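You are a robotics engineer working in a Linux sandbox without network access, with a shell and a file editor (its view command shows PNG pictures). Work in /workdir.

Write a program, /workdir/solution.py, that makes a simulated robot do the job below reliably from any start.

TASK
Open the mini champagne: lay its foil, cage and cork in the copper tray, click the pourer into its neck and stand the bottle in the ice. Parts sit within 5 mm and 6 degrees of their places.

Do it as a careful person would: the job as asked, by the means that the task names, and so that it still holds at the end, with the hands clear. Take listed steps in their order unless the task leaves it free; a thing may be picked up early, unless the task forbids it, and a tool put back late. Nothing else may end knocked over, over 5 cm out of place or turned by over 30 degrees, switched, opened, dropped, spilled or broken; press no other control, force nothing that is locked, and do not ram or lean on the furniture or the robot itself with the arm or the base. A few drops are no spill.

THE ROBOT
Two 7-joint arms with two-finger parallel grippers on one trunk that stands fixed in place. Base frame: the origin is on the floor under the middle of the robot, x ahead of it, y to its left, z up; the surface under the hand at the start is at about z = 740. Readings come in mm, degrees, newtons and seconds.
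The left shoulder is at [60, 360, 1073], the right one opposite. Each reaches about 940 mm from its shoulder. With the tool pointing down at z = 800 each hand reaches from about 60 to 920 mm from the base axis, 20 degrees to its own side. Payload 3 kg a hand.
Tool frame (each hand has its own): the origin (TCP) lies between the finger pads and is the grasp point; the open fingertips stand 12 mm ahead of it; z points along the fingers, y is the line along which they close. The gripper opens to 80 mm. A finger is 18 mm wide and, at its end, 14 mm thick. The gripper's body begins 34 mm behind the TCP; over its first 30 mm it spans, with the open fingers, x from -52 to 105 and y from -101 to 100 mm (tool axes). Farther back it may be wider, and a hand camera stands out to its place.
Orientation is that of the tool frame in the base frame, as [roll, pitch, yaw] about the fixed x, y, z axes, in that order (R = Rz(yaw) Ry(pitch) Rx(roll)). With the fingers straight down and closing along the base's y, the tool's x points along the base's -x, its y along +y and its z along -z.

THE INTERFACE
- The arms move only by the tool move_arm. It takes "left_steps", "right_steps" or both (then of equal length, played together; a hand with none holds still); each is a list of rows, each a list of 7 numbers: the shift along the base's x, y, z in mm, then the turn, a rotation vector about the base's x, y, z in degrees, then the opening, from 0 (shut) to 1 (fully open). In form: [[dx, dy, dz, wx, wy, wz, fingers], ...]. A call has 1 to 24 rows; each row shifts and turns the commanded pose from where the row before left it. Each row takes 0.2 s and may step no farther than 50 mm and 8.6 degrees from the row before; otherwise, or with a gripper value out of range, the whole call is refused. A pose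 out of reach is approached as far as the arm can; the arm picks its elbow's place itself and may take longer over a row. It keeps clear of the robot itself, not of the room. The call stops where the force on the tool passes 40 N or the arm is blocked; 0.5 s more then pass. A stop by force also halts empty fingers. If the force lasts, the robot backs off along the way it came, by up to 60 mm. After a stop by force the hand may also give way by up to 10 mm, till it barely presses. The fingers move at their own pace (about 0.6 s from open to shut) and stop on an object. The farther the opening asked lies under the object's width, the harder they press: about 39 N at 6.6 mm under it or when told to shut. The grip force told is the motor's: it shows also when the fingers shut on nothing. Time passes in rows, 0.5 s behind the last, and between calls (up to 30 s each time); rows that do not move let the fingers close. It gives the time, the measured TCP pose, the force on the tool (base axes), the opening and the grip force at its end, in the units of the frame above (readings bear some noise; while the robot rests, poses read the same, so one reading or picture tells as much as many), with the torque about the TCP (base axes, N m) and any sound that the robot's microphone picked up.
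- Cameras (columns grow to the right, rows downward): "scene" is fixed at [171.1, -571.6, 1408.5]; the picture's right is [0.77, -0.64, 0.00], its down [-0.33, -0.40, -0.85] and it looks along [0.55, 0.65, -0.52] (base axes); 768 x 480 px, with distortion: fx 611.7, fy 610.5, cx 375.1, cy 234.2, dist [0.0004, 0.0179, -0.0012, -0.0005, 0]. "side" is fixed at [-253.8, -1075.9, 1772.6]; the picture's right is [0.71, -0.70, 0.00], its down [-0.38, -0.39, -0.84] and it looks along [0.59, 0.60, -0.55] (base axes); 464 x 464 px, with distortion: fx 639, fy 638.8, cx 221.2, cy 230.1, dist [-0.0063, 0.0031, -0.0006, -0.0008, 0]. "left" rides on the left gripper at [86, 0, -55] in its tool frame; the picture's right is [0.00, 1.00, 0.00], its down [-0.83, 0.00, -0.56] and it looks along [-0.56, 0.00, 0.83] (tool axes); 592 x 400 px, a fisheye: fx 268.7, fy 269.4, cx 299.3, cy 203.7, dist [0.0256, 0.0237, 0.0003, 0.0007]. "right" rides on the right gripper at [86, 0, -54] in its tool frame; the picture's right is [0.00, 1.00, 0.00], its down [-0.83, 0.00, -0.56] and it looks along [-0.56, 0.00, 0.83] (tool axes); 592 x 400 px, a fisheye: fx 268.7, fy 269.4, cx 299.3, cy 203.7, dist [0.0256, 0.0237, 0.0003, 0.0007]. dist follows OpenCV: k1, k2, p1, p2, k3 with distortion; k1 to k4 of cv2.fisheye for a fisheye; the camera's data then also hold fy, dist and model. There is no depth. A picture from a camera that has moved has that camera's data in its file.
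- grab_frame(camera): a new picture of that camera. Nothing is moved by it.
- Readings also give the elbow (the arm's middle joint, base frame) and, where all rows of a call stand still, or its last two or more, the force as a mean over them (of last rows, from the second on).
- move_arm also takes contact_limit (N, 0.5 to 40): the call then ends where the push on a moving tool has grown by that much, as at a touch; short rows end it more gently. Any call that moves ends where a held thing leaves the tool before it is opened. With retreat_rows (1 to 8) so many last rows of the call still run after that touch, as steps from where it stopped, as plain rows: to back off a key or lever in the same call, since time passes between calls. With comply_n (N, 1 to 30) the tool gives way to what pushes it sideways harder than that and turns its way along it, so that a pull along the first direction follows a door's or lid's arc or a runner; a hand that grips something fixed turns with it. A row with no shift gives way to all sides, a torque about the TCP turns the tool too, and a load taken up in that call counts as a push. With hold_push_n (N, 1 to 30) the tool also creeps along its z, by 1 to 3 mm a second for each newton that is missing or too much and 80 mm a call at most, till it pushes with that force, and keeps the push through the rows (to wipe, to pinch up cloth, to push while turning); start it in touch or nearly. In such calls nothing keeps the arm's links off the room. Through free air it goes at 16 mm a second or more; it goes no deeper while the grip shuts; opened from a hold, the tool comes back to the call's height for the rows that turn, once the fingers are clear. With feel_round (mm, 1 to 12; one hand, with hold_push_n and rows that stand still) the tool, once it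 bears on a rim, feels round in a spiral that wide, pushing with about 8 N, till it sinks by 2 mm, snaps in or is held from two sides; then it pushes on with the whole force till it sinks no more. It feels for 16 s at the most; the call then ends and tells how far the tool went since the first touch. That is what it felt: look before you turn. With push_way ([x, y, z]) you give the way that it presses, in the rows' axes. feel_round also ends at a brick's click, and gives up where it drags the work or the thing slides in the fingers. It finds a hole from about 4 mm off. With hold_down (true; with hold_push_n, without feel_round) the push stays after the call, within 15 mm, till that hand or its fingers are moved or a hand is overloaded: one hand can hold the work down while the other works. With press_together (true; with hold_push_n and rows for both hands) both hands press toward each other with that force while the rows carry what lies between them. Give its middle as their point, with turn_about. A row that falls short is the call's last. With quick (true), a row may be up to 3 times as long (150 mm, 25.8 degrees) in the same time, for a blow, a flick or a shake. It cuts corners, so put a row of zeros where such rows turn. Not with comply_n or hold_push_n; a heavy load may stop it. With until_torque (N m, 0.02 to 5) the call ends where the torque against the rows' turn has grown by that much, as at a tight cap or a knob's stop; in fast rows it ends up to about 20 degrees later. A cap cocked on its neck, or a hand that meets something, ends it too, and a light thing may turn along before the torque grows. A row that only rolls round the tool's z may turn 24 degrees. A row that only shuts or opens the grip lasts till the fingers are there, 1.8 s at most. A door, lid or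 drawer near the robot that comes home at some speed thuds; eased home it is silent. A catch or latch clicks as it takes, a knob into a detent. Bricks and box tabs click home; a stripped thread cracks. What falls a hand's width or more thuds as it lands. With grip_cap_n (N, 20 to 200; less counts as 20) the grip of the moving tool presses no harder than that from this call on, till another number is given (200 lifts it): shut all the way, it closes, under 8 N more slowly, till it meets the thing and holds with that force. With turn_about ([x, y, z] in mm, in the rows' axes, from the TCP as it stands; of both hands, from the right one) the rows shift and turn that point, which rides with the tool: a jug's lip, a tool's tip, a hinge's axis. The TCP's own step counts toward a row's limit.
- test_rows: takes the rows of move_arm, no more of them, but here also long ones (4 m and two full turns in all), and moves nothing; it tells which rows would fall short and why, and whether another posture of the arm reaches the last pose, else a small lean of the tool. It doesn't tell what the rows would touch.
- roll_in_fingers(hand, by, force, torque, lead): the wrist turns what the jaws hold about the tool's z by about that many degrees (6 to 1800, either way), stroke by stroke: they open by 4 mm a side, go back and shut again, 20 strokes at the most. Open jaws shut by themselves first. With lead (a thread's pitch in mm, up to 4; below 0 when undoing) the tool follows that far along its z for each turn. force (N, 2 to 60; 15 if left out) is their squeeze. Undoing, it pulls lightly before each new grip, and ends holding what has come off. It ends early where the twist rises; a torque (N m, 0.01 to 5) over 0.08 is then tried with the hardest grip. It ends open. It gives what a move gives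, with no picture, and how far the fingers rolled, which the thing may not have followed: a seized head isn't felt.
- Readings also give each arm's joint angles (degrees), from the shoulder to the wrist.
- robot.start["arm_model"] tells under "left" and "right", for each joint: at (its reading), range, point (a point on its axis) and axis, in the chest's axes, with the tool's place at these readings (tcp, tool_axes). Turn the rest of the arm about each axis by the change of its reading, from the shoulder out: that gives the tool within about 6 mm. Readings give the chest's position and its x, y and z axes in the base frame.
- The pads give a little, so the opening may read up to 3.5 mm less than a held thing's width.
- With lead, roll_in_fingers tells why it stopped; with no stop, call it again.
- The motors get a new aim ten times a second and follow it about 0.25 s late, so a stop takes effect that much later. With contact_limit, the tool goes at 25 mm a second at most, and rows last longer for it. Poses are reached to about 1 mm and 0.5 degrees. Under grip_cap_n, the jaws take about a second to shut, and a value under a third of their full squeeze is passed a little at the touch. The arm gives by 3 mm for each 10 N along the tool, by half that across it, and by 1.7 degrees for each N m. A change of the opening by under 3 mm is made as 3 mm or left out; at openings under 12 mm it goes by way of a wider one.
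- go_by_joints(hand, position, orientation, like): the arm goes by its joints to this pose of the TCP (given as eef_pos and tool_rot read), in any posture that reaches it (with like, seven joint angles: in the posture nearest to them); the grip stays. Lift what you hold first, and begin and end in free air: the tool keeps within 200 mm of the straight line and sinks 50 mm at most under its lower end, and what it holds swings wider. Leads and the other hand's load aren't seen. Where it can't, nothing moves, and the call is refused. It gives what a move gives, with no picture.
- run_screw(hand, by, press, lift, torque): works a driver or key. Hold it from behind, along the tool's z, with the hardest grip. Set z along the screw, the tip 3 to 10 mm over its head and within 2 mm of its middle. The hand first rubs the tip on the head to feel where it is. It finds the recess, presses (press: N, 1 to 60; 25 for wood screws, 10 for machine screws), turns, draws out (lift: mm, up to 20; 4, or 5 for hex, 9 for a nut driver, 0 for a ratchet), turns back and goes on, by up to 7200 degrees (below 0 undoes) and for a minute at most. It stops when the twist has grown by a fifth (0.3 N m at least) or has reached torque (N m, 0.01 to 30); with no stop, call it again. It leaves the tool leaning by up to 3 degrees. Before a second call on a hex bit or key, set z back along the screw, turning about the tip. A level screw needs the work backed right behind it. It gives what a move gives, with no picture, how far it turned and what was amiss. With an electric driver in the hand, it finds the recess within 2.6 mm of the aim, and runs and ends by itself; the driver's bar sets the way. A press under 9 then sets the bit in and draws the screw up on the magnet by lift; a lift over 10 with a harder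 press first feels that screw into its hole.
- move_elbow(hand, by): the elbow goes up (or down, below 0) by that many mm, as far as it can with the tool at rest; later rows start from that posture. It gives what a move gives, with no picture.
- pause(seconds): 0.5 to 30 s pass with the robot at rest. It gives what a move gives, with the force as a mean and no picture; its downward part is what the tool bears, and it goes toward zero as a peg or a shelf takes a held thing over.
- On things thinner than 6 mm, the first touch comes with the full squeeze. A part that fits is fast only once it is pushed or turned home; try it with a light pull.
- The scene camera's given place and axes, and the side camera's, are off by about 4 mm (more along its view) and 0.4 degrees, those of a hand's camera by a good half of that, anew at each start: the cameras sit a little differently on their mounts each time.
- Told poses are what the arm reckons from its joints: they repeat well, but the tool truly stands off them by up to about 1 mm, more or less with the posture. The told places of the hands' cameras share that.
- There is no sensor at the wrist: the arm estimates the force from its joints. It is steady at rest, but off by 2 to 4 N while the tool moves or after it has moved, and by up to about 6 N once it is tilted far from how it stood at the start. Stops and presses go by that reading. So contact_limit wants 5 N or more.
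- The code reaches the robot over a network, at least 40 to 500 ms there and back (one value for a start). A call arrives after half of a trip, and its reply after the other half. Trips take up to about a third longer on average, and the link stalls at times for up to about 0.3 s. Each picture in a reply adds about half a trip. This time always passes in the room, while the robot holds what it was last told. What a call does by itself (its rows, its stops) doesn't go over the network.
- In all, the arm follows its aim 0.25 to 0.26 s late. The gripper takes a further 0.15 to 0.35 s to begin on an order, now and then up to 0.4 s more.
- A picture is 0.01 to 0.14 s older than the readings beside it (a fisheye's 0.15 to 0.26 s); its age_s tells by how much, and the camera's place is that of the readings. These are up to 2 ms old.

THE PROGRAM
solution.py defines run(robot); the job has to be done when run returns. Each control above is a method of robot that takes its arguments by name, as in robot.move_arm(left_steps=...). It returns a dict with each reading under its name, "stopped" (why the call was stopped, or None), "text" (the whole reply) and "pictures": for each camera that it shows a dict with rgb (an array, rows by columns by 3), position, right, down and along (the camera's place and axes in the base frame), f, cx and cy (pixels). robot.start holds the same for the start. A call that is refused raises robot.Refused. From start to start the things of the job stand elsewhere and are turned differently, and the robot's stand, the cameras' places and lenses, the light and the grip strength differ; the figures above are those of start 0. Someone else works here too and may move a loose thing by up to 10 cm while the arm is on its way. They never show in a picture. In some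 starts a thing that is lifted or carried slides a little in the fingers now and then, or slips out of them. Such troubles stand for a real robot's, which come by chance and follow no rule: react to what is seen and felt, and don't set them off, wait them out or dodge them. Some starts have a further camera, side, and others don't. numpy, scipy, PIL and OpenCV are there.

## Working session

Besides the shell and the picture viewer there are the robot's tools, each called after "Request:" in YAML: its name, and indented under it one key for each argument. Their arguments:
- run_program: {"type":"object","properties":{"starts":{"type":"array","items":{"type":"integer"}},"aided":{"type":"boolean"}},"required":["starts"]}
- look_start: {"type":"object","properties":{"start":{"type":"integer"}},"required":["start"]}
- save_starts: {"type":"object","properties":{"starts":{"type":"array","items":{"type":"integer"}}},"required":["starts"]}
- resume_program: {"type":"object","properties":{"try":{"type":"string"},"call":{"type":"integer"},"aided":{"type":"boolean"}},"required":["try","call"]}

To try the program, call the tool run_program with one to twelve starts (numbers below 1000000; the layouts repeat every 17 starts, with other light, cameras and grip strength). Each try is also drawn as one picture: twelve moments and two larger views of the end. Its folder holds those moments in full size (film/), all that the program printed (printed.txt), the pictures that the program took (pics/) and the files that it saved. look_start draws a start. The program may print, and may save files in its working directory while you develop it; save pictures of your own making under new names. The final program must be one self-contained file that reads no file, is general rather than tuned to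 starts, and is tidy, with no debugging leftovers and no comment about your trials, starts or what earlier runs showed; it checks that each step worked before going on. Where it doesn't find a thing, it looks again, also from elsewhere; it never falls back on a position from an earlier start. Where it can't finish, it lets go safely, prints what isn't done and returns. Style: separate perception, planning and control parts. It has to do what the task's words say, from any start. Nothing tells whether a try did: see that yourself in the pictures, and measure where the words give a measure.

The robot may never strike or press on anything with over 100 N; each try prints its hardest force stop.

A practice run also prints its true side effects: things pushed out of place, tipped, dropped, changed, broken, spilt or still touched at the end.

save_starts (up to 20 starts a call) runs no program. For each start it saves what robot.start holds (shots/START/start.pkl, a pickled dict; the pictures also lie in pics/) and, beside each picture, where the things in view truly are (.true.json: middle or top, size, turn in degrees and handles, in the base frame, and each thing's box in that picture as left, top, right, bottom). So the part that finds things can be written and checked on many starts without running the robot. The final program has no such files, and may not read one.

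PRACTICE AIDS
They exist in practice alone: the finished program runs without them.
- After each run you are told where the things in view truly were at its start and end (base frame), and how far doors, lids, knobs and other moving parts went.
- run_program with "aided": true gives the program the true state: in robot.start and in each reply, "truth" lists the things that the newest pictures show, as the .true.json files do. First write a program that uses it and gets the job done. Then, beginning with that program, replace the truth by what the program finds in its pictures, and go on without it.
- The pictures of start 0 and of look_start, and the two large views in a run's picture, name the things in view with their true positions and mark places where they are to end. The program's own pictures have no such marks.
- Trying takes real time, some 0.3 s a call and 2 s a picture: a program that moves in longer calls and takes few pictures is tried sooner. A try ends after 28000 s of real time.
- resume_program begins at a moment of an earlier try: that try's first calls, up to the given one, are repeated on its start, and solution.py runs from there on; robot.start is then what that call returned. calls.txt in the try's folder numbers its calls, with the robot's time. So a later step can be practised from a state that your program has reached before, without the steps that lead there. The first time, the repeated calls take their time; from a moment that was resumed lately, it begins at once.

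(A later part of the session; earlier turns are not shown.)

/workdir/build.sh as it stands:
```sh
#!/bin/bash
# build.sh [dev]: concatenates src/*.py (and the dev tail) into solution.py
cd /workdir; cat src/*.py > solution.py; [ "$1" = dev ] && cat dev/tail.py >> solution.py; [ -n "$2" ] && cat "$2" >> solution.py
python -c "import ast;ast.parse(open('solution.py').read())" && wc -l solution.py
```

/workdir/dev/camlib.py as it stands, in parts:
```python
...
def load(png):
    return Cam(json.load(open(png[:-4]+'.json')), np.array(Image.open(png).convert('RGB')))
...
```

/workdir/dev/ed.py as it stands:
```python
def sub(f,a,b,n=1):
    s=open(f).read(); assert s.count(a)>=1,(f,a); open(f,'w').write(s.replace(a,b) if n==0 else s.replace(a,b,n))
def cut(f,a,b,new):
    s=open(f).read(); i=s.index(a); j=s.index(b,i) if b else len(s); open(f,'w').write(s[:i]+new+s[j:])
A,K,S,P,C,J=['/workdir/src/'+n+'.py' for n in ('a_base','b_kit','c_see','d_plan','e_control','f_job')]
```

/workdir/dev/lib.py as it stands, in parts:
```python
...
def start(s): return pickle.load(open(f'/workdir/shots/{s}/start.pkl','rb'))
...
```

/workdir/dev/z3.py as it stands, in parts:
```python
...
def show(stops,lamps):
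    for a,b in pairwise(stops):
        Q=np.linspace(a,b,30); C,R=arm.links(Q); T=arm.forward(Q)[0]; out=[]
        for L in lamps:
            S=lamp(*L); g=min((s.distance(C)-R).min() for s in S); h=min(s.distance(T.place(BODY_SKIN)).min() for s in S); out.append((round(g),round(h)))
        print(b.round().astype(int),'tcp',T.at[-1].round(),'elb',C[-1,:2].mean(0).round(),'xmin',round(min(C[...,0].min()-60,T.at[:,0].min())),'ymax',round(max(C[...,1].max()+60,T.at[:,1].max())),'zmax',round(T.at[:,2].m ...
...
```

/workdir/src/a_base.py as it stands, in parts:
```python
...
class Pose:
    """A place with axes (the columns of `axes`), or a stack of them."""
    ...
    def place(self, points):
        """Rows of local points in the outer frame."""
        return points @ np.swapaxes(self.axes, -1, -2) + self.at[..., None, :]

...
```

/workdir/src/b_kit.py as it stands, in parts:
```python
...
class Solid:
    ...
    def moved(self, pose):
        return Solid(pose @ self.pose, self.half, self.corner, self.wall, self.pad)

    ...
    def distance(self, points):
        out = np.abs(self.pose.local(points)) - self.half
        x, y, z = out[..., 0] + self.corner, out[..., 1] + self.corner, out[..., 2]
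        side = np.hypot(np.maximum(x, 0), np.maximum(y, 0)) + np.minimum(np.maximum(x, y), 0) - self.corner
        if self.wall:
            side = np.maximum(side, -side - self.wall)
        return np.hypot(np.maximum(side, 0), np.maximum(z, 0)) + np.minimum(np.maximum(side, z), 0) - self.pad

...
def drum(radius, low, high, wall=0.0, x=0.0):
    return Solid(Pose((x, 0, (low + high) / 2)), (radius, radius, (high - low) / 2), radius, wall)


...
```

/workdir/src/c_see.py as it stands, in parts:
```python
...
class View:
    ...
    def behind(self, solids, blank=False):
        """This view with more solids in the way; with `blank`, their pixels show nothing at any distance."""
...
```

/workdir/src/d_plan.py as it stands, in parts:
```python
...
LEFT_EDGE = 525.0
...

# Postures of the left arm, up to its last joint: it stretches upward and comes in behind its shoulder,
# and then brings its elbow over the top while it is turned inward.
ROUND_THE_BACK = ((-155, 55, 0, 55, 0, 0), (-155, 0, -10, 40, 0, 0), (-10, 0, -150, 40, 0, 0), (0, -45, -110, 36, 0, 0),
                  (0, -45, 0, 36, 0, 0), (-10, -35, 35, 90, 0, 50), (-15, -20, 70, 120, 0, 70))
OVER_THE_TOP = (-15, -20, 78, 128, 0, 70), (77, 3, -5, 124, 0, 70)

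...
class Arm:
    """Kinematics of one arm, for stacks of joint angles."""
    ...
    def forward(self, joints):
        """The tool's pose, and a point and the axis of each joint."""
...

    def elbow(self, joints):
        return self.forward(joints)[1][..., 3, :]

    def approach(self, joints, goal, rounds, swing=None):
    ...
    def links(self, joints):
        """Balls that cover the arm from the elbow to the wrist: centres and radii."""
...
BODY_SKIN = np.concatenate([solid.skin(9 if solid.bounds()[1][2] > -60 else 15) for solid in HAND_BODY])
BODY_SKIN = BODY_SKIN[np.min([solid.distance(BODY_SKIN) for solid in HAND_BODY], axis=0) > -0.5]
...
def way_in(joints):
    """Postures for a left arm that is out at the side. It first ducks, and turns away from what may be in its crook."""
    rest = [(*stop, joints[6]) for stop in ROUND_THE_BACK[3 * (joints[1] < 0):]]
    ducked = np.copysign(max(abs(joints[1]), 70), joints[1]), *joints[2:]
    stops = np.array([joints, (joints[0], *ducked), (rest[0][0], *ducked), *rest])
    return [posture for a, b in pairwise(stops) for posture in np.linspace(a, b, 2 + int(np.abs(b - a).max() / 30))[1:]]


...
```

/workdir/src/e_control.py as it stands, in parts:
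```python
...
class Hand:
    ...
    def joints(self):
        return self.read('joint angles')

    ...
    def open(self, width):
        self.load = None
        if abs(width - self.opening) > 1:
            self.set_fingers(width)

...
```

```bash
cd /workdir && cp solution.py dev/final_096.py && cat dev/score.py && python dev/score.py <<'E'
238 744 -154 -72 728 -100 -72 788 -182 798 -236 -73 732 -226
239 824 -166 -68 802 -115 -70 871 -192 881 -244 -67 816 -239
240 766 -83 -51 734 -39 -49 819 -91 845 -139 -52 782 -155
241 751 -59 -176 806 -53 -171 714 -98 659 -91 -176 683 -29
242 783 -125 -56 751 -77 -57 835 -137 857 -189 -56 789 -199
243 584 -57 -167 638 -45 -168 552 -98 498 -100 -166 512 -36
244 784 -140 -111 802 -87 -109 802 -188 775 -235 -111 729 -188
245 830 -178 83 823 -231 84 802 -133 817 -83 82 874 -116
E
```

```text
# score.py < lines "name tx ty tyaw | bx by byaw | foil x y | cage x y yaw | cork x y"
import sys,numpy as np
for l in sys.stdin:
    n,*v=l.replace('|',' ').split()
    if not v: continue
    v=list(map(float,v)); t=np.array(v[:2]); a=np.radians(v[2]); R=np.array([[np.cos(a),-np.sin(a)],[np.sin(a),np.cos(a)]])
    e=lambda p,q:R.T@(np.array(p)-t)-q; w=lambda y:(y-v[2]+180)%360-180
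    E=[e(v[3:5],(-55,0)),e(v[6:8],(40,35)),e(v[8:10],(95,25)),e(v[11:13],(65,-35))]
    print(n,' '.join(f"{k} {np.hypot(*x):.1f} ({x[0]:.1f},{x[1]:.1f})" for k,x in zip(('bottle','foil','cage','cork'),E)),f'yaws {w(v[5]):.0f} {w(v[10]):.0f}')
238 bottle 2.0 (-1.3,1.5) foil 1.8 (0.2,-1.8) cage 1.1 (-0.3,1.0) cork 1.4 (-0.2,1.3) yaws 0 -1
239 bottle 1.4 (-0.5,-1.3) foil 2.1 (1.7,-1.2) cage 1.9 (-1.3,-1.4) cork 0.4 (-0.3,0.2) yaws -2 1
240 bottle 2.9 (0.7,2.8) foil 1.2 (-0.4,1.2) cage 2.1 (-1.8,1.2) cork 2.4 (1.0,2.1) yaws 2 -1
241 bottle 2.2 (-0.3,-2.1) foil 1.4 (-0.4,1.3) cage 1.1 (-1.0,0.5) cork 0.8 (0.7,0.3) yaws 5 0
242 bottle 2.7 (-2.7,0.3) foil 1.7 (-1.0,1.4) cage 0.8 (-0.6,0.6) cork 1.4 (-0.3,-1.4) yaws -1 0
243 bottle 0.6 (-0.3,0.5) foil 2.3 (0.4,-2.2) cage 2.9 (-1.5,-2.4) cork 1.7 (0.4,-1.7) yaws -1 1
244 bottle 2.4 (-0.9,-2.2) foil 1.9 (-1.6,-1.0) cage 3.2 (-3.1,0.6) cork 1.0 (-0.5,0.9) yaws 2 0
245 bottle 1.6 (1.5,0.5) foil 2.1 (1.3,-1.7) cage 2.4 (-2.3,-0.5) cork 2.2 (1.9,-1.1) yaws 1 -1
```

View /workdir/runs/096_start241/film.png

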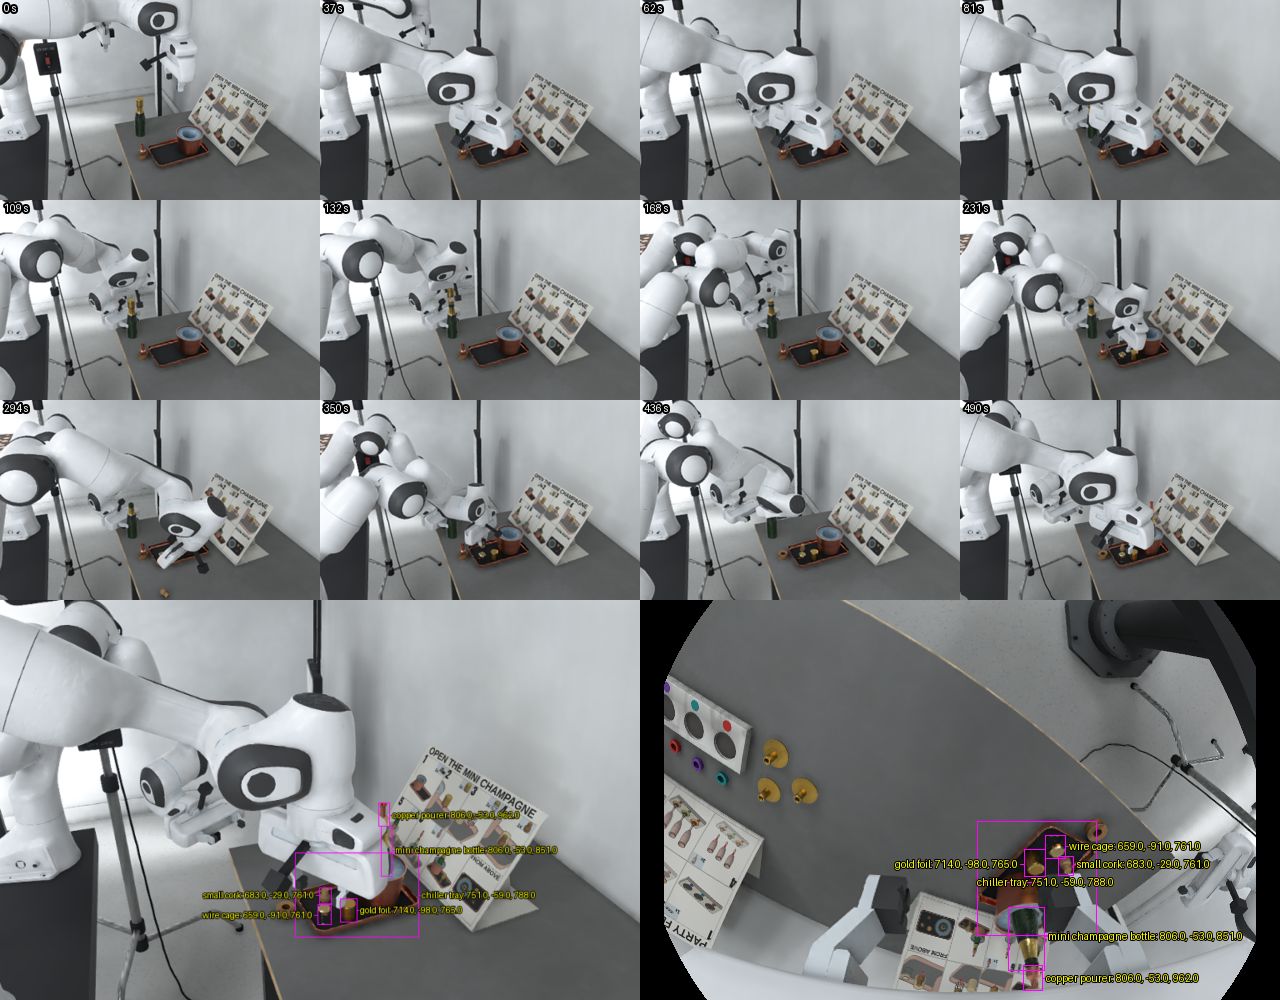

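```bash
cd /workdir && sed -n 1355,1560p solution.py
```

```text
    pick: Pose
    posture: np.ndarray     # of the arm as it waits and looks before the pick
    cost: float


def travel(first, last):
    """The cost of going from one posture to another; a wrist that has to flip over makes it dear."""
    return np.sum(((last - first) / (300, 300, 300, 300, 150, 300, 280)) ** 2, -1)


def way_in(joints):
    """Postures for a left arm that is out at the side. It first ducks, and turns away from what may be in its crook."""
    rest = [(*stop, joints[6]) for stop in ROUND_THE_BACK[3 * (joints[1] < 0):]]
    ducked = np.copysign(max(abs(joints[1]), 70), joints[1]), *joints[2:]
    stops = np.array([joints, (joints[0], *ducked), (rest[0][0], *ducked), *rest])
    return [posture for a, b in pairwise(stops) for posture in np.linspace(a, b, 2 + int(np.abs(b - a).max() / 30))[1:]]


def leant(tools, shape, places, lean):
    """Tool poses that tip a standing thing over the edge of its lower end."""
    along = unit(tools.axes[..., 1] * (1, 1, 0))
    way = unit(lean[0] * np.cross(along, UP) + lean[1] * along)
    end = 0 if places.flat().z[0, 2] > 0 else -1
    pivot = places.at + places.z * shape.heights[end] + shape.radii[end] * way
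    return Pose(pivot, turn(np.cross(UP, way) * np.hypot(*lean))) @ tools.shifted(-pivot)


class Planner:
    """Finds motions for one arm among the given solids."""

    def __init__(self, arm, solids, frames=None):
        self.arm, self.solids, self.frames = arm, solids + [arm.column], frames or {}

    def places(self, goal):
        return self.frames.get(goal.anchor, Pose()) @ goal.places

    def arm_gap(self, postures):
        centres, radii = self.arm.links(postures)
        gaps = [centres[..., 2] - TABLE] + [solid.distance(centres) for solid in self.solids]
        berths = [(solid.distance(centres[..., -2:, :]) - BERTHS).min(-1) for solid in self.solids if solid.pad]
        return np.min([(np.min(gaps, axis=0) - radii).min(-1), *berths], axis=0)

    def outreach(self, postures):
        """How deep the arm reaches into the room at the robot's sides."""
        centres, radii = self.arm.links(postures)
        return np.max([radii - side.distance(centres) for side in SIDES], axis=(0, -1))

    def rate(self, tools, width):
        """The cost of each tool pose, and a posture for it."""
        cost, postures = np.full(len(tools), np.inf), np.zeros((len(tools), 7))
        free = np.linalg.norm(backed(tools, 207).at - self.arm.shoulder, axis=1) < 820
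        if free.any():
            cost[free] = crowding(hand_gap(self.solids, tools[free], width))
        free = np.isfinite(cost)
        if free.any():
            postures[free], strain = self.arm.solve(tools[free])
            cost[free] += strain + crowding(self.arm_gap(postures[free]) / 2)
            cost[free] += crowding(LEAST_GAP - self.outreach(postures[free]) / 4)
        return cost, postures

    def follow(self, joints, path, width, load=None, spare=0.0):
        """The cost of a path from this posture, and the posture at its end."""
        if not path:
            return 0.0, joints
        postures, cost = self.arm.track(joints, path)
        if postures is None:
            return np.inf, None
        tools = join(path)
        gap = min(hand_gap(self.solids, tools, width).min(), self.arm_gap(postures).min() / 2)
        if load:
            gap = min(gap, load.gap(self.solids, tools).min())
        if self.outreach(postures).max() > max(self.outreach(joints), 0):
            return np.inf, None
        return cost + crowding(gap - spare), postures[-1]

    def route(self, joints, start, goal, width, load=None):
        """The lowest good way through the air: its cost, its poses and the posture at its end."""
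        best = np.inf, None, None
        spin = wrap(bearing(goal.axes[:, 1]) - bearing(start.axes[:, 1]))
        low, high = sorted((start.at[2], goal.at[2]))
        for long_way in (False, True)[:1 + (abs(spin) > 50)]:
            for height in (low, (low + high) / 2, high, high + 40, high + 100, high + 170):
                a, b = at_least(start, height), at_least(goal, height)
                path = sweep(start, a) + sweep(a, b, long_way) + sweep(b, goal)
                cost, posture = self.follow(joints, path, width, load, spare=1.5)
                cost += (height - low) / 400 + long_way * 0.3
                if cost < best[0]:
                    best = cost, path, posture
                if best[0] < (height - low) / 400 + 0.5:
                    return best
        return best

    def swing_clear(self, joints, goal, width):
        """Whether the arm can go straight by its joints from one posture to the other."""
        if self.arm.strain(goal) >= 2:
            return False
        postures = np.linspace(joints, goal, 3 + int(np.abs(goal - joints).max() / 4))
        tools, outreach = self.arm.forward(postures)[0], self.outreach(postures)
        straight = np.linspace(tools.at[0], tools.at[-1], len(postures))
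        return (np.linalg.norm(tools.at - straight, axis=1).max() < 170
                and tools.at[:, 2].min() > straight[:, 2].min() - 35
                and outreach.max() < max(outreach[0] + 1, 0)
                and self.arm_gap(postures).min() > SWING_GAP and hand_gap(self.solids, tools, width).min() > SWING_GAP)

    def swings(self, first, last, width, choices):
        """Postures by which the arm can swing from one posture to the other, or None; `choices` stops are tried."""
        if self.swing_clear(first, last, width):
            return [last]
        chance = np.random.default_rng(0)
        stops = first + chance.uniform(-0.1, 1.1, (1500, 1)) * (last - first)
        stops += chance.normal(0, (30, 15, 8, 15, 20, 15, 15), (1500, 7))
        stops += chance.normal(0, 25, (1500, 1)) * (1, 0, -1, 0, 0, 0, 0)
        stops = stops[np.isfinite(self.arm.strain(stops)) & (self.outreach(stops) < max(self.outreach(first), 0))]
        stops = stops[np.argsort(np.linalg.norm(stops - first, axis=1) + np.linalg.norm(stops - last, axis=1))]
        early, late = [], []
        for stop in stops[:choices]:
            leaves, arrives = self.swing_clear(first, stop, width), self.swing_clear(stop, last, width)
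            if leaves and arrives:
                return [stop, last]
            for a, b in [(stop, b) for b in late[:8] if leaves] + [(a, stop) for a in early[:8] if arrives]:
                if self.swing_clear(a, b, width):
                    return [a, b, last]
            early += [stop] * int(leaves)
            late += [stop] * int(arrives)

    def ways_out(self, joints, width):
        """Paths from this posture into free air, each with the posture at its end."""
        tool = self.arm.forward(joints)[0]
        home = unit((self.arm.shoulder - tool.at) * (1, 1, 0))
        for height, back in ((220, 0), (280, 0), (280, 70), (160, 0), (340, 70),
                             (220, 100), (340, 150), (280, -70), (0, 0)):
            high = at_least(tool, TABLE + height)
            end = high.shifted(back * home)
            if hand_gap(self.solids, end[None], width)[0] > SWING_GAP:
                for path in (sweep(tool, high) + sweep(high, end), sweep(tool, end)):
                    cost, posture = self.follow(joints, path, width)
                    if cost < np.inf and self.arm_gap(posture) > SWING_GAP:
                        yield path, posture
                        break

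    def retreat(self, joints, width):
        """The short straight path that takes an empty hand into the freest air."""
        tool, best = self.arm.forward(joints)[0], (-np.inf, [])
        for way in unit(lattice((0, -1, 1), (0, -1, 1), (0, 1))):
            path = sweep(tool, tool.shifted(80 * way)) or [tool]
            cost, posture = self.follow(joints, path, width)
            if cost < np.inf:
                room = min(self.arm_gap(posture), 80) + 2 * hand_gap(self.solids, path[-1][None], width)[0]
                room += min(150, *(solid.distance(path[-1].at) for solid in self.solids))
                best = max(best, (room / 40 - cost - self.arm.strain(posture), path), key=lambda choice: choice[0])
        return best[1]

    def journey(self, joints, posture, width):
        """How an empty hand gets into a posture: legs that are lists of poses, or postures to swing to."""
        if self.arm.elbow(joints)[1] > LEFT_EDGE:
            stops = way_in(joints)
            return stops + self.journey(stops[-1], posture, width)
        if self.arm.swing and joints[1] < 1:    # the elbow is behind the shoulder
            stops = [np.array([*stop, joints[6]]) for stop in OVER_THE_TOP]
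            if all(self.swing_clear(a, b, width) for a, b in zip([joints] + stops, stops)):
                return stops + self.journey(stops[-1], posture, width)
        start, goal = self.arm.forward(joints)[0], self.arm.forward(posture)[0]
        cost, path, reached = self.route(joints, start, goal, width)
        if cost < 2.5 and np.abs(reached - posture).max() < (8 if self.arm.swing else 20):
            return [path]
        pairs = list(product(*[islice(self.ways_out(end, width), 3) for end in (joints, posture)]))
        for choices in (0, 500):
            for (leaving, first), (arriving, last) in pairs[::4] if choices else pairs:
                if stops := self.swings(first, last, width, choices):
                    return [leaving, *stops, arriving[-2::-1] + [goal]]
        if path is None:
            raise NoWay(f'the {self.arm.side} arm has no clear way')
        return [path]

    def stations(self, tools, width):
        """Costs and postures for tool poses by thing, by spin about the thing's axis and by hold.

        Where the thing lies on its side, only the spins with a level closing line count.
        """
        slant = np.abs(tools.axes[..., 2, 1])
        level = (slant < slant.min(1, keepdims=True) + 0.02) & (tools.z[..., 2] < 0.05)
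        costs, postures = np.full(level.shape, np.inf), np.zeros(level.shape + (7,))
        costs[level], postures[level] = self.rate(tools[level], width)
        costs += 0.5 * (1 + tools.z[..., 2])
        if self.arm.side == 'left':     # it comes from its own side and leaves the middle to the right arm
            costs += 3 * (1 - tools.z @ towards(-55))
        return costs, postures

    def pickings(self, things, held, grip):
        tools = things[:, None, None] @ SPINS[:, None] @ held.inverse()
        costs, postures = self.stations(tools, grip.opening)
        return tools, costs + np.array(grip.spin_costs)[:, None], postures

    def placings(self, shape, held, goal, width):
        """Tool poses, costs and postures at a goal, by place and lean, by spin and by hold; and the place of each."""
        places = self.places(goal)[:, None, None]
        level = places @ SPINS[:, None] @ held.inverse()
        variants = [level] + [leant(level, shape, places, lean) for lean in goal.leans]
        tools = Pose(np.concatenate([v.at for v in variants]), np.concatenate([v.axes for v in variants]))
        leaning = np.repeat([0] + [0.2 + np.hypot(*lean) / 14 for lean in goal.leans], len(places))
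        foot = (CAMERA.inverse() @ held).at - goal.rise * (tools.axes @ CAMERA.axes)[..., 2, :]
        unseen = angle_between(unit(foot), UP) > 42
        costs, postures = self.stations(tools, width)
        sites = np.tile(np.arange(len(places)), len(variants))
        return tools, costs + leaning[:, None, None] + 1.5 * unseen, postures, sites
```

```bash
cd /workdir/dev && cat z3.py; echo ------; cat z5.py; echo -----; cat z2.py; cat y70.py
```

```text
from lib import *
st=rundata((87,234))['start']; arm=Arm(st,'left'); q0=np.array(st['left_joint angles'])
print(arm.low,arm.high)
def lamp(px,py):
    c=np.array([px,py,0.]); a=np.array([-155,-83,0.]); b=np.array([140,118,0.]); yaw=bearing(b-a)
    a2=np.array([-105,-108,0.]); b2=np.array([152,83,0.])
    n=np.array([-.56,.83,0])
    return [Solid(Pose(c+n*200+UP*1560,about(UP,yaw)),(215,160,215)), box((px-1500,py+500,0),(px-430,py+2000,780)), drum(16,0,1400).moved(Pose(c)), box((px-53,py-90,980),(px+33,py+8,1115)),
      Solid(Pose(c+(a+b)/2+UP*1540,about(UP,yaw)),(185,60,190)), Solid(Pose(c+(a2+b2)/2+UP*1566,about(UP,yaw)),(162,20,156))]
def show(stops,lamps):
    for a,b in pairwise(stops):
        Q=np.linspace(a,b,30); C,R=arm.links(Q); T=arm.forward(Q)[0]; out=[]
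        for L in lamps:
            S=lamp(*L); g=min((s.distance(C)-R).min() for s in S); h=min(s.distance(T.place(BODY_SKIN)).min() for s in S); out.append((round(g),round(h)))
        print(b.round().astype(int),'tcp',T.at[-1].round(),'elb',C[-1,:2].mean(0).round(),'xmin',round(min(C[...,0].min()-60,T.at[:,0].min())),'ymax',round(max(C[...,1].max()+60,T.at[:,1].max())),'zmax',round(T.at[:,2].max()),out,'strain %.1f'%arm.strain(Q).max())
if __name__=='__main__':
    L=[(320,583),(320,533),(270,583),(270,533)]
    q7=q0[6]
    show([q0,np.array([-155,*q0[1:]]),np.array([-155,55,80,40,0,135,q7]),np.array([-155,55,155,40,0,135,q7]),np.array([-100,5,155,55,0,135,q7]),np.array([-15,-5,78,124,0,70,q7])],L)
    print()
    show([q0,np.array([-155,*q0[1:]]),np.array([-155,55,80,40,0,135,q7]),np.array([-155,55,155,40,0,135,q7]),np.array([-125,35,155,40,0,135,q7]),np.array([-85,-20,155,60,0,135,q7]),np.array([-85,-10,155,124,0,70,q7])],L)
------
from z3 import *
L=[(320,583),(320,533),(270,583),(270,533)]; q7=q0[6]
post=drum(40,740,1800).moved(Pose((-160,-10,0)))
def go(rows):
    stops=[q0,np.array([q0[0],70,*q0[2:]]),np.array([-155,70,*q0[2:]])]+[np.array([*r,q7],float) for r in rows]; show(stops,L)
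    Q=np.concatenate([np.linspace(a,b,20) for a,b in pairwise(stops)]); C,R=arm.links(Q); T=arm.forward(Q)[0]
    print('post',(post.distance(C)-R).min().round(),post.distance(T.place(BODY_SKIN)).min().round()); print()
go([(-155,55,0,55,0,0),(-155,0,-10,40,0,0),(-10,0,-150,40,0,0),(0,-45,-110,36,0,0),(0,-45,0,36,0,0),(-10,-35,35,90,0,50),(-15,-20,70,120,0,70)])
go([(-155,55,0,80,0,30),(-155,0,-10,50,0,0),(-10,0,-150,50,0,0),(-5,-45,-110,36,0,0),(0,-45,0,36,0,0),(-10,-35,35,90,0,50),(-15,-20,70,120,0,70)])
-----
from lib import *
import sys
lo=int(sys.argv[1])
for d in sorted(glob.glob('/workdir/shots/*/start.pkl'),key=lambda p:int(p.split('/')[-2])):
    n=int(d.split('/')[-2])
    if n<lo: continue
    s=pickle.load(open(d,'rb'))
    l,r=np.array(s['left_joint angles']),np.array(s['right_joint angles'])
    odd=abs(l[2]-5)>12 or abs(r[2]-5)>12 or abs(l[0]-8)>20 or abs(r[0]-8)>20
    if odd or len(sys.argv)>2: print(n,n%17,'L',l.round().astype(int),np.round(s['left_eef_pos']).astype(int),np.round(s['left_elbow']).astype(int),'R',r.round().astype(int),np.round(s['right_eef_pos']).astype(int))

_steps = Job.steps
Job.steps = lambda self: _steps(self)[:3]
```

```bash
cd /workdir/dev && export OMP_NUM_THREADS=1 OPENBLAS_NUM_THREADS=1 && python z2.py 0; cat > z6.py <<'E'
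from z3 import *
s=pickle.load(open('/workdir/shots/3526/start.pkl','rb'))
q=np.array(s['left_joint angles']); arm=Arm(s,'left')
C,R=arm.links(q); print(np.c_[C.round(),R]); T=arm.forward(q)[0]; print(T.at, T.axes.round(2))
L=[(320,583),(320,533),(270,583),(270,533)]
import z3; z3.arm=arm
show([q]+way_in(q),L)
print()
show([q]+[np.array([*s,q[6]]) for s in OVER_THE_TOP],L)
E
python z6.py
```

```text
35 1 L [  4  37 -75  71  36  96 -62] [ 532  811 1214] [ 274  425 1311] R [ 13 -14   8 129   2  64  20] [ 503 -188 1102]
74 6 L [ -4  -2  19 115   0  66  14] [ 589  219 1106] [ 131  338 1391] R [  8   0   5 113   0  67  13] [ 601 -232 1111]
1741 7 L [-15  -8  32 122   5  65  14] [ 549  203 1103] [  93  324 1396] R [  3 -29   4 138   2  71   6] [ 454 -305 1135]
1792 7 L [  3  -9  22 114   4  74  25] [ 521  122 1163] [  86  327 1397] R [  1  -6   2 120   0  66   3] [ 580 -334 1108]
1866 13 L [ 36   3 -30  99   1  78   5] [ 633  297 1182] [ 155  343 1385] R [  5  -4   3 110   0  74   7] [ 596 -289 1162]
2058 1 L [-12  -1  26 101   0  80  15] [ 598  215 1194] [ 134  338 1390] R [ 15 -16   8 121   2  75  23] [ 491 -163 1173]
2092 1 L [  4  37 -75  71  36  96 -62] [ 532  811 1211] [ 275  424 1311] R [  3  -6   2 115   0  71   6] [ 588 -306 1140]
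3407 7 L [  4 -10  18 121   3  68  21] [ 525  157 1126] [  83  332 1398] R [  2   1   2 106   0  73   5] [ 624 -314 1146]
3441 7 L [ -8 -10  21 109   4  80  13] [ 553  222 1204] [  86  333 1397] R [  6 -15   4 124   1  71   9] [ 527 -274 1146]
3474 6 L [-14  -5  23 106   2  79   8] [ 589  266 1193] [ 114  341 1394] R [ 12 -11   7 122   1  69  18] [ 528 -193 1134]
3475 7 L [ 40  12 -23  98   5  71  16] [ 645  151 1112] [ 189  293 1366] R [  2 -20   4 120   2  80   6] [ 507 -301 1205]
3492 7 L [  1  -7  25 112   3  74  25] [ 529  117 1161] [  96  324 1396] R [ -1 -18   4 130   2  68   3] [ 517 -329 1125]
3526 7 L [  7 -70 -44 150 -41  92 -13] [ 237  612 1110] [-207  450 1239] R [  3 -23   5 125   2  78   6] [ 488 -298 1189]
3543 7 L [-11  -6  37 115   4  70  24] [ 535  121 1132] [ 101  318 1394] R [  3 -19   4 134   2  65   7] [ 499 -298 1104]
3560 7 L [ 31  14 -14  90   4  76  17] [ 663  153 1136] [ 204  296 1359] R [  1  -5   0 110   0  74   1] [ 595 -352 1164]
3662 7 L [  3  -8  22 122   3  66  23] [ 521  137 1106] [  90  328 1397] R [  4  -2   1 110   0  72   4] [ 607 -317 1147]
3679 7 L [-16  -9  29 113   5  76  12] [ 557  217 1173] [  89  326 1397] R [  8 -17  10 125   3  71  16] [ 504 -212 1148]
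3730 7 L [  2  -8  24 114   3  73  26] [ 520  113 1155] [  90  325 1396] R [  6 -13   6 122   1  70  11] [ 537 -256 1142]
[-164.  -99. -164.    6. -164.  -33. -209.] [164.  99. 164. 174. 164. 179. 119.]
[[-215.  494. 1201.   60.]
 [-198.  407. 1276.   60.]
 [-175.  389. 1161.   65.]
 [-140.  521. 1305.   65.]
 [ -57.  541. 1308.   62.]
 [  22.  488. 1311.   45.]
 [  92.  494. 1313.   45.]
 [ 168.  523. 1317.   60.]
 [ 237.  611. 1360.   48.]
 [ 152.  591. 1317.   58.]
 [ 237.  611. 1325.   52.]]
[ 236.94  611.36 1109.7 ] [[-1.  0. -0.]
 [-0.  1.  0.]
 [ 0.  0. -1.]]
[  7 -70 -44 150 -41  92 -13] tcp [ 237.  611. 1110.] elb [-208.  450. 1237.] xmin -276 ymax 671 zmax 1110 [(-63, 17), (-63, 27), (-58, -15), (-63, -11)] strain 0.0
[  0 -70 -44 150 -41  92 -13] tcp [ 205.  631. 1110.] elb [-217.  417. 1237.] xmin -290 ymax 691 zmax 1110 [(-63, 18), (-63, 27), (-63, -14), (-63, -10)] strain 0.0
[  0 -64 -60 121 -30  69 -13] tcp [ 153.  847. 1230.] elb [-205.  432. 1249.] xmin -290 ymax 878 zmax 1230 [(-122, -68), (-115, -58), (-126, -73), (-119, -65)] strain 0.0
[  0 -58 -77  93 -20  46 -13] tcp [-115. 1022. 1330.] elb [-196.  440. 1259.] xmin -312 ymax 1022 zmax 1330 [(-102, -57), (-100, -48), (-108, -70), (-103, -54)] strain 0.0
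[  0 -51 -93  64 -10  23 -13] tcp [-472.  955. 1454.] elb [-190.  442. 1267.] xmin -506 ymax 1033 zmax 1454 [(37, 117), (49, 159), (-4, 89), (0, 131)] strain 0.0
[   0  -45 -110   36    0    0  -13] tcp [-643.  634. 1635.] elb [-183.  437. 1277.] xmin -643 ymax 955 zmax 1635 [(183, 304), (155, 318), (142, 255), (114, 271)] strain 0.5
[  0 -45 -82  36   0   0 -13] tcp [-545.  649. 1732.] elb [-156.  442. 1304.] xmin -643 ymax 671 zmax 1732 [(169, 366), (141, 345), (128, 322), (100, 299)] strain 0.5
[  0 -45 -55  36   0   0 -13] tcp [-454.  599. 1824.] elb [-130.  428. 1330.] xmin -545 ymax 659 zmax 1824 [(169, 317), (141, 303), (128, 271), (100, 254)] strain 0.5
[  0 -45 -28  36   0   0 -13] tcp [-389.  495. 1889.] elb [-112.  398. 1348.] xmin -454 ymax 618 zmax 1889 [(174, 302), (146, 277), (133, 261), (105, 234)] strain 0.5
[  0 -45   0  36   0   0 -13] tcp [-366.  360. 1912.] elb [-105.  360. 1355.] xmin -406 ymax 532 zmax 1912 [(169, 313), (141, 286), (128, 273), (100, 245)] strain 0.5
[ -5 -40  18  63   0  25 -13] tcp [  84.  184. 1940.] elb [ -80.  323. 1366.] xmin -392 ymax 478 zmax 1975 [(164, 234), (136, 198), (124, 214), (95, 174)] strain 0.5
[-10 -35  35  90   0  50 -13] tcp [ 400.   31. 1629.] elb [ -56.  292. 1371.] xmin -183 ymax 439 zmax 1940 [(159, 232), (128, 190), (123, 214), (89, 173)] strain 0.0
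[-12 -28  52 105   0  60 -13] tcp [ 435.  -55. 1351.] elb [ -25.  274. 1377.] xmin -143 ymax 403 zmax 1629 [(151, 310), (111, 263), (126, 329), (83, 285)] strain 0.0
[-15 -20  70 120   0  70 -13] tcp [ 349.  -56. 1110.] elb [   1.  264. 1380.] xmin -117 ymax 398 zmax 1351 [(151, 430), (107, 385), (119, 452), (80, 408)] strain 0.0

[-15 -20  78 128   0  70 -13] tcp [ 288.  -40. 1031.] elb [  -8.  258. 1376.] xmin -275 ymax 671 zmax 1238 [(-95, -46), (-106, -60), (-90, -41), (-108, -56)] strain 0.0
[ 77   3  -5 124   0  70 -13] tcp [208. -95. 995.] elb [  89.  266. 1384.] xmin -116 ymax 439 zmax 1068 [(78, 457), (38, 407), (56, 457), (12, 407)] strain 0.0
```

```bash
cd /workdir && ls shots/3526/pics shots/3526
```

```text
shots/3526:
pics
start.pkl

shots/3526/pics:
000_left.json
000_left.png
000_left.true.json
000_right.json
000_right.png
000_right.true.json
000_scene.json
000_scene.png
000_scene.true.json
000_side.json
000_side.png
000_side.true.json
```

View /workdir/shots/3526/pics/000_side.png

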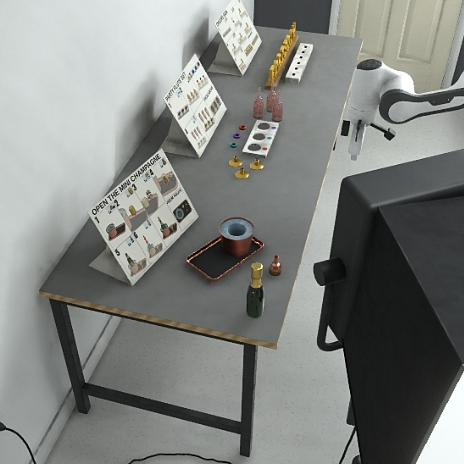

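View /workdir/shots/3526/pics/000_left.png

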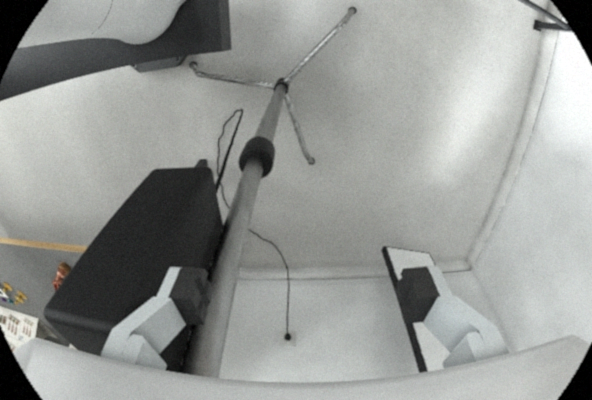

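View /workdir/shots/3526/pics/000_scene.png

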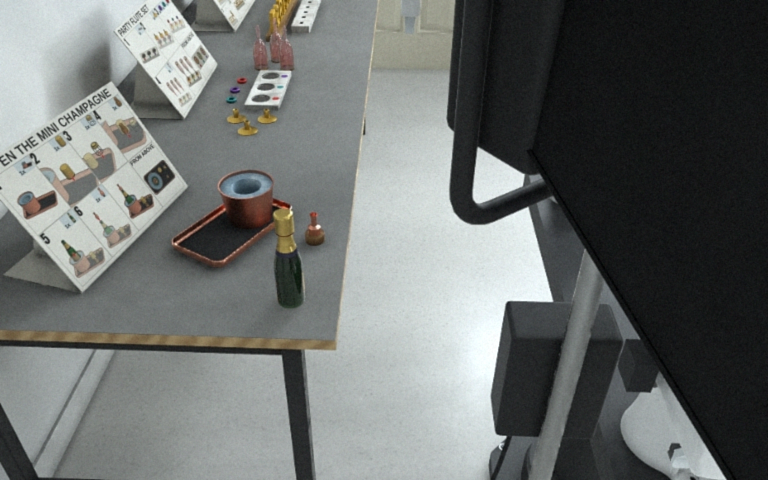

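```bash
cd /workdir/dev && export OMP_NUM_THREADS=1 OPENBLAS_NUM_THREADS=1 && cat > z6.py <<'E'
from z3 import *
import z3
print('234',q0, arm.forward(q0)[0].at.round(), arm.elbow(q0).round(), arm.axes[0])
s=pickle.load(open('/workdir/shots/3526/start.pkl','rb'))
q=np.array(s['left_joint angles']); arm=Arm(s,'left'); z3.arm=arm
L=[(320,533)]
post=drum(40,740,1800).moved(Pose((-160,-10,0)))
def go(rows):
    stops=[q]+[np.array([*r,q[6]],float) for r in rows]; show(stops,L)
    Q=np.concatenate([np.linspace(a,b,20) for a,b in pairwise(stops)]); C,R=arm.links(Q); T=arm.forward(Q)[0]
    print('post',(post.distance(C)-R).min().round(),post.distance(T.place(BODY_SKIN)).min().round(),'col',arm.column.distance(T.place(BODY_SKIN)).min().round()); print()
go([(7,-70,-44,160,-41,92),(-50,-70,-44,160,-41,92),(0,-45,-110,36,0,0)])
go([(7,-70,-44,160,-41,92),(60,-70,-44,160,-41,92),(0,-45,-110,36,0,0)])
go([(60,-70,-44,150,-41,92),(30,-45,-110,100,0,50),(0,-45,-110,36,0,0)])
E
python z6.py; grep -n "def swing" -A32 ../src/e_control.py
```

```text
[-164.  -99. -164.    6. -164.  -33. -209.] [164.  99. 164. 174. 164. 179. 119.]
234 [-97.6  47.3  80.4  89.8 -46.9  83.1 -14.2] [ 555.  786. 1080.] [ 109.  610. 1277.] [ 0.  0. -1.]
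[  7 -70 -44 160 -41  92 -13] tcp [ 232.  558. 1048.] elb [-208.  451. 1237.] xmin -276 ymax 671 zmax 1110 [(-63, -5)] strain 0.2
[-50 -70 -44 160 -41  92 -13] tcp [ -12.  612. 1048.] elb [-162.  185. 1237.] xmin -307 ymax 706 zmax 1048 [(-1, -5)] strain 0.2
[   0  -45 -110   36    0    0  -13] tcp [-643.  634. 1635.] elb [-183.  437. 1277.] xmin -649 ymax 903 zmax 1635 [(-27, 9)] strain 0.5
post 83.0 505.0 col 50.0

[  7 -70 -44 160 -41  92 -13] tcp [ 232.  558. 1048.] elb [-208.  451. 1237.] xmin -276 ymax 671 zmax 1110 [(-63, -5)] strain 0.2
[ 60 -70 -44 160 -41  92 -13] tcp [ 322.  341. 1048.] elb [ -29.  628. 1237.] xmin -276 ymax 721 zmax 1048 [(-38, -36)] strain 0.2
[   0  -45 -110   36    0    0  -13] tcp [-643.  634. 1635.] elb [-183.  437. 1277.] xmin -643 ymax 1116 zmax 1635 [(-115, -76)] strain 0.5
post 267.0 454.0 col 50.0

[ 60 -70 -44 150 -41  92 -13] tcp [ 368.  370. 1109.] elb [ -29.  628. 1237.] xmin -275 ymax 721 zmax 1110 [(-63, -15)] strain 0.0
[  30  -45 -110  100    0   50  -13] tcp [ 111. 1041. 1053.] elb [-112.  549. 1277.] xmin -215 ymax 1066 zmax 1110 [(-60, -9)] strain 0.0
[   0  -45 -110   36    0    0  -13] tcp [-643.  634. 1635.] elb [-183.  437. 1277.] xmin -643 ymax 1122 zmax 1635 [(23, 187)] strain 0.5
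post 267.0 509.0 col 94.0

159:    def swing(self, posture):
160-        """Goes into a posture by the joints; if something is in the way, it goes back."""
161-        before = self.joints
162-        self.arm.shunned.append(posture)    # unless the arm gets there
163-        if stopped := self.go_by_joints(posture):
164-            self.go_by_joints(before)
165-            raise Setback(f'the {self.side} arm was stopped: {stopped}')
166-        self.arm.shunned.pop()
167-
168-    def leave(self, grip):
169-        """Opens, and backs off from what the fingers held."""
170-        self.open(grip.opening)
171-        raised = self.tool.shifted(grip.slide_off * UP)
172-        self.move(sweep(self.tool, raised, shift=6) + sweep(raised, backed(self.tool, grip.standoff), shift=12))
173-
174-    def loosen(self):
175-        """Pulls straight up in short steps, and tells whether what the fingers hold came off its seat."""
176-        pops = self.rig.pops
177-        for step in range(8):
178-            if self.play([shift_row(1.5 * UP)] * 2) or not self.holding:
179-                break
180-            if self.rig.pops > pops or (step > 1 and self.read('force')[2] > -TOUCH):
181-                return True
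182-        return False
183-
184-    def lift(self, goal):
185-        """Pulls straight up to a pose, slowly at first, and tells whether the load came along."""
186-        for _ in range(3):      # a light grip may be told as lost while it still holds
187-            slow = self.tool.shifted(UP * min(goal.at[2] - self.tool.at[2], 30))
188-            stopped = self.follow(sweep(self.tool, slow, shift=3) + sweep(slow, goal, shift=10))
189-            free = self.holding and self.read('force')[2] > -15
190-            if not (stopped and free):
191-                return free
```

```bash
cd /workdir/dev && export OMP_NUM_THREADS=1 OPENBLAS_NUM_THREADS=1 && sed -i '/^go(\[/d' z6.py && cat >> z6.py <<'E'
go([(-45,-70,-44,150,-41,92),(-45,-60,-100,50,0,0),(0,-45,-110,36,0,0)])
go([(7,-80,-44,150,-41,92),(-45,-80,-44,150,-41,92),(-45,-70,-100,50,0,0),(0,-45,-110,36,0,0)])
go([(7,-85,-44,150,-41,92),(-40,-85,-44,150,-41,92),(-40,-70,-110,60,0,0),(0,-45,-110,36,0,0)])
go([(7,-70,-60,150,-41,92),(-40,-70,-60,150,-41,92),(-40,-60,-110,60,0,0),(0,-45,-110,36,0,0)])
E
python z6.py | cut -c1-150
```

```text
[-164.  -99. -164.    6. -164.  -33. -209.] [164.  99. 164. 174. 164. 179. 119.]
234 [-97.6  47.3  80.4  89.8 -46.9  83.1 -14.2] [ 555.  786. 1080.] [ 109.  610. 1277.] [ 0.  0. -1.]
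[-45 -70 -44 150 -41  92 -13] tcp [ -30.  655. 1109.] elb [-176.  205. 1237.] xmin -306 ymax 727 zmax 1110 [(-63, 28)] strain 0.0
[ -45  -60 -100   50    0    0  -13] tcp [-769.  124. 1422.] elb [-196.  219. 1219.] xmin -785 ymax 774 zmax 1422 [(-41, 4)] strain 0.0
[   0  -45 -110   36    0    0  -13] tcp [-643.  634. 1635.] elb [-183.  437. 1277.] xmin -779 ymax 671 zmax 1635 [(155, 418)] strain 0.5
post 96.0 372.0 col 94.0

[  7 -80 -44 150 -41  92 -13] tcp [ 229.  613. 1134.] elb [-232.  454. 1186.] xmin -294 ymax 677 zmax 1134 [(-83, 0)] strain 0.1
[-45 -80 -44 150 -41  92 -13] tcp [ -36.  649. 1134.] elb [-193.  188. 1186.] xmin -323 ymax 708 zmax 1134 [(-83, 0)] strain 0.1
[ -45  -70 -100   50    0    0  -13] tcp [-803.   89. 1286.] elb [-211.  204. 1168.] xmin -818 ymax 750 zmax 1299 [(0, 7)] strain 0.1
[   0  -45 -110   36    0    0  -13] tcp [-643.  634. 1635.] elb [-183.  437. 1277.] xmin -816 ymax 671 zmax 1635 [(155, 418)] strain 0.5
post 73.0 400.0 col 91.0

[  7 -85 -44 150 -41  92 -13] tcp [ 223.  614. 1145.] elb [-240.  455. 1160.] xmin -302 ymax 681 zmax 1145 [(-90, -12)] strain 0.3
[-40 -85 -44 150 -41  92 -13] tcp [ -14.  653. 1145.] elb [-214.  205. 1160.] xmin -328 ymax 701 zmax 1145 [(-90, -12)] strain 0.3
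[ -40  -70 -110   60    0    0  -13] tcp [-840.  230. 1169.] elb [-225.  222. 1155.] xmin -840 ymax 785 zmax 1235 [(-1, 4)] strain 0.3
[   0  -45 -110   36    0    0  -13] tcp [-643.  634. 1635.] elb [-183.  437. 1277.] xmin -843 ymax 671 zmax 1635 [(155, 418)] strain 0.5
post 87.0 470.0 col 91.0

[  7 -70 -60 150 -41  92 -13] tcp [ 213.  628. 1035.] elb [-212.  465. 1220.] xmin -286 ymax 751 zmax 1110 [(-63, 17)] strain 0.0
[-40 -70 -60 150 -41  92 -13] tcp [ -32.  654. 1035.] elb [-203.  233. 1220.] xmin -316 ymax 786 zmax 1035 [(20, 20)] strain 0.0
[ -40  -60 -110   60    0    0  -13] tcp [-818.  248. 1302.] elb [-210.  234. 1207.] xmin -819 ymax 798 zmax 1302 [(22, 82)] strain 0.0
[   0  -45 -110   36    0    0  -13] tcp [-643.  634. 1635.] elb [-183.  437. 1277.] xmin -818 ymax 671 zmax 1635 [(155, 418)] strain 0.5
post 116.0 456.0 col 94.0
```

```bash
cd /workdir/dev && cat > e_.py <<'E'
from ed import *
sub(P,'''# Postures of the left arm, up to its last joint: it stretches upward and comes in behind its shoulder,
# and then brings its elbow over the top while it is turned inward.
ROUND_THE_BACK = ((-155, 55, 0, 55, 0, 0), (-155, 0, -10, 40, 0, 0), (-10, 0, -150, 40, 0, 0), (0, -45, -110, 36, 0, 0),
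                  (0, -45, 0, 36, 0, 0), (-10, -35, 35, 90, 0, 50), (-15, -20, 70, 120, 0, 70))
''','''# Postures of the left arm, up to its last joint: it stretches, by the way its shoulder is bent, comes in
# behind its shoulder, and then brings its elbow over the top while it is turned inward.
STRETCHES = {1: ((-155, 55, 0, 55, 0, 0), (-155, 0, -10, 40, 0, 0), (-10, 0, -150, 40, 0, 0)),
             -1: ((-40, -60, -110, 60, 0, 0),)}
ROUND_THE_BACK = (0, -45, -110, 36, 0, 0), (0, -45, 0, 36, 0, 0), (-10, -35, 35, 90, 0, 50), (-15, -20, 70, 120, 0, 70)
''')
sub(P,'''    def elbow(self, joints):
        return self.forward(joints)[1][..., 3, :]
''','''    def out_at_the_side(self, joints):
        """Whether the elbow is beyond the left edge, or the wrist has got there from behind."""
        elbow, wrist = self.forward(joints)[1][[3, 5]]
        return elbow[1] > LEFT_EDGE or (wrist[1] > LEFT_EDGE and elbow[0] < -50)
''')
sub(P,'''    rest = [(*stop, joints[6]) for stop in ROUND_THE_BACK[3 * (joints[1] < 0):]]
    ducked = np.copysign(max(abs(joints[1]), 70), joints[1]), *joints[2:]
''','''    rest = [(*stop, joints[6]) for stop in STRETCHES[np.copysign(1, joints[1])] + ROUND_THE_BACK]
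    ducked = *np.copysign(np.maximum(np.abs(joints[1:3]), (70, 60)), joints[1:3]), *joints[3:]
''')
sub(P,'''        if self.arm.elbow(joints)[1] > LEFT_EDGE:''','''        if self.arm.out_at_the_side(joints):''')
E
python e_.py; cd .. && grep -n "\.elbow(" src/*.py; ./build.sh dev dev/y70.py; awk 'length>120' src/*.py; cd dev; export OMP_NUM_THREADS=1 OPENBLAS_NUM_THREADS=1; cat > z7.py <<'E'
from z3 import *
import z3
for n in (3526,):
    s=pickle.load(open(f'/workdir/shots/{n}/start.pkl','rb'))
    q=np.array(s['left_joint angles']); z3.arm=Arm(s,'left'); print(z3.arm.out_at_the_side(q))
    show([q]+way_in(q),[(320,533)])
print([ (int(d.split('/')[-2])) for d in glob.glob('/workdir/shots/*/start.pkl') if Arm(s:=pickle.load(open(d,'rb')),'left').out_at_the_side(np.array(s['left_joint angles']))])
E
python z7.py | cut -c1-150
```

```text
2627 solution.py
[-164.  -99. -164.    6. -164.  -33. -209.] [164.  99. 164. 174. 164. 179. 119.]
True
[  7 -70 -60 150 -41  92 -13] tcp [ 211.  627. 1036.] elb [-212.  465. 1220.] xmin -286 ymax 753 zmax 1110 [(-63, 18)] strain 0.0
[-16 -70 -60 150 -41  92 -13] tcp [  92.  666. 1036.] elb [-231.  348. 1220.] xmin -316 ymax 787 zmax 1036 [(19, 20)] strain 0.0
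[-40 -70 -60 150 -41  92 -13] tcp [ -32.  653. 1036.] elb [-203.  233. 1220.] xmin -316 ymax 787 zmax 1036 [(19, 98)] strain 0.0
[-40 -68 -72 127 -30  69 -13] tcp [-189.  777. 1111.] elb [-207.  239. 1217.] xmin -371 ymax 777 zmax 1111 [(22, 82)] strain 0.0
[-40 -65 -85 105 -20  46 -13] tcp [-465.  772. 1166.] elb [-210.  241. 1213.] xmin -570 ymax 797 zmax 1166 [(127, 134)] strain 0.0
[-40 -62 -98  82 -10  23 -13] tcp [-726.  574. 1215.] elb [-211.  239. 1209.] xmin -726 ymax 772 zmax 1215 [(297, 335)] strain 0.0
[ -40  -60 -110   60    0    0  -13] tcp [-818.  248. 1302.] elb [-210.  234. 1207.] xmin -819 ymax 574 zmax 1302 [(288, 561)] strain 0.0
[ -20  -52 -110   48    0    0  -13] tcp [-776.  463. 1473.] elb [-218.  341. 1243.] xmin -818 ymax 538 zmax 1473 [(247, 584)] strain 0.1
[   0  -45 -110   36    0    0  -13] tcp [-643.  634. 1635.] elb [-183.  437. 1277.] xmin -776 ymax 671 zmax 1635 [(155, 418)] strain 0.5
[  0 -45 -82  36   0   0 -13] tcp [-545.  649. 1732.] elb [-156.  442. 1304.] xmin -643 ymax 671 zmax 1732 [(141, 345)] strain 0.5
[  0 -45 -55  36   0   0 -13] tcp [-454.  599. 1824.] elb [-130.  428. 1330.] xmin -545 ymax 659 zmax 1824 [(141, 303)] strain 0.5
[  0 -45 -28  36   0   0 -13] tcp [-389.  495. 1889.] elb [-112.  398. 1348.] xmin -454 ymax 618 zmax 1889 [(146, 277)] strain 0.5
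[  0 -45   0  36   0   0 -13] tcp [-366.  360. 1912.] elb [-105.  360. 1355.] xmin -406 ymax 532 zmax 1912 [(141, 286)] strain 0.5
[ -5 -40  18  63   0  25 -13] tcp [  84.  184. 1940.] elb [ -80.  323. 1366.] xmin -392 ymax 478 zmax 1975 [(136, 198)] strain 0.5
[-10 -35  35  90   0  50 -13] tcp [ 400.   31. 1629.] elb [ -56.  292. 1371.] xmin -183 ymax 439 zmax 1940 [(128, 190)] strain 0.0
[-12 -28  52 105   0  60 -13] tcp [ 435.  -55. 1351.] elb [ -25.  274. 1377.] xmin -143 ymax 403 zmax 1629 [(111, 263)] strain 0.0
[-15 -20  70 120   0  70 -13] tcp [ 349.  -56. 1110.] elb [   1.  264. 1380.] xmin -117 ymax 398 zmax 1351 [(107, 385)] strain 0.0
[3526]
```

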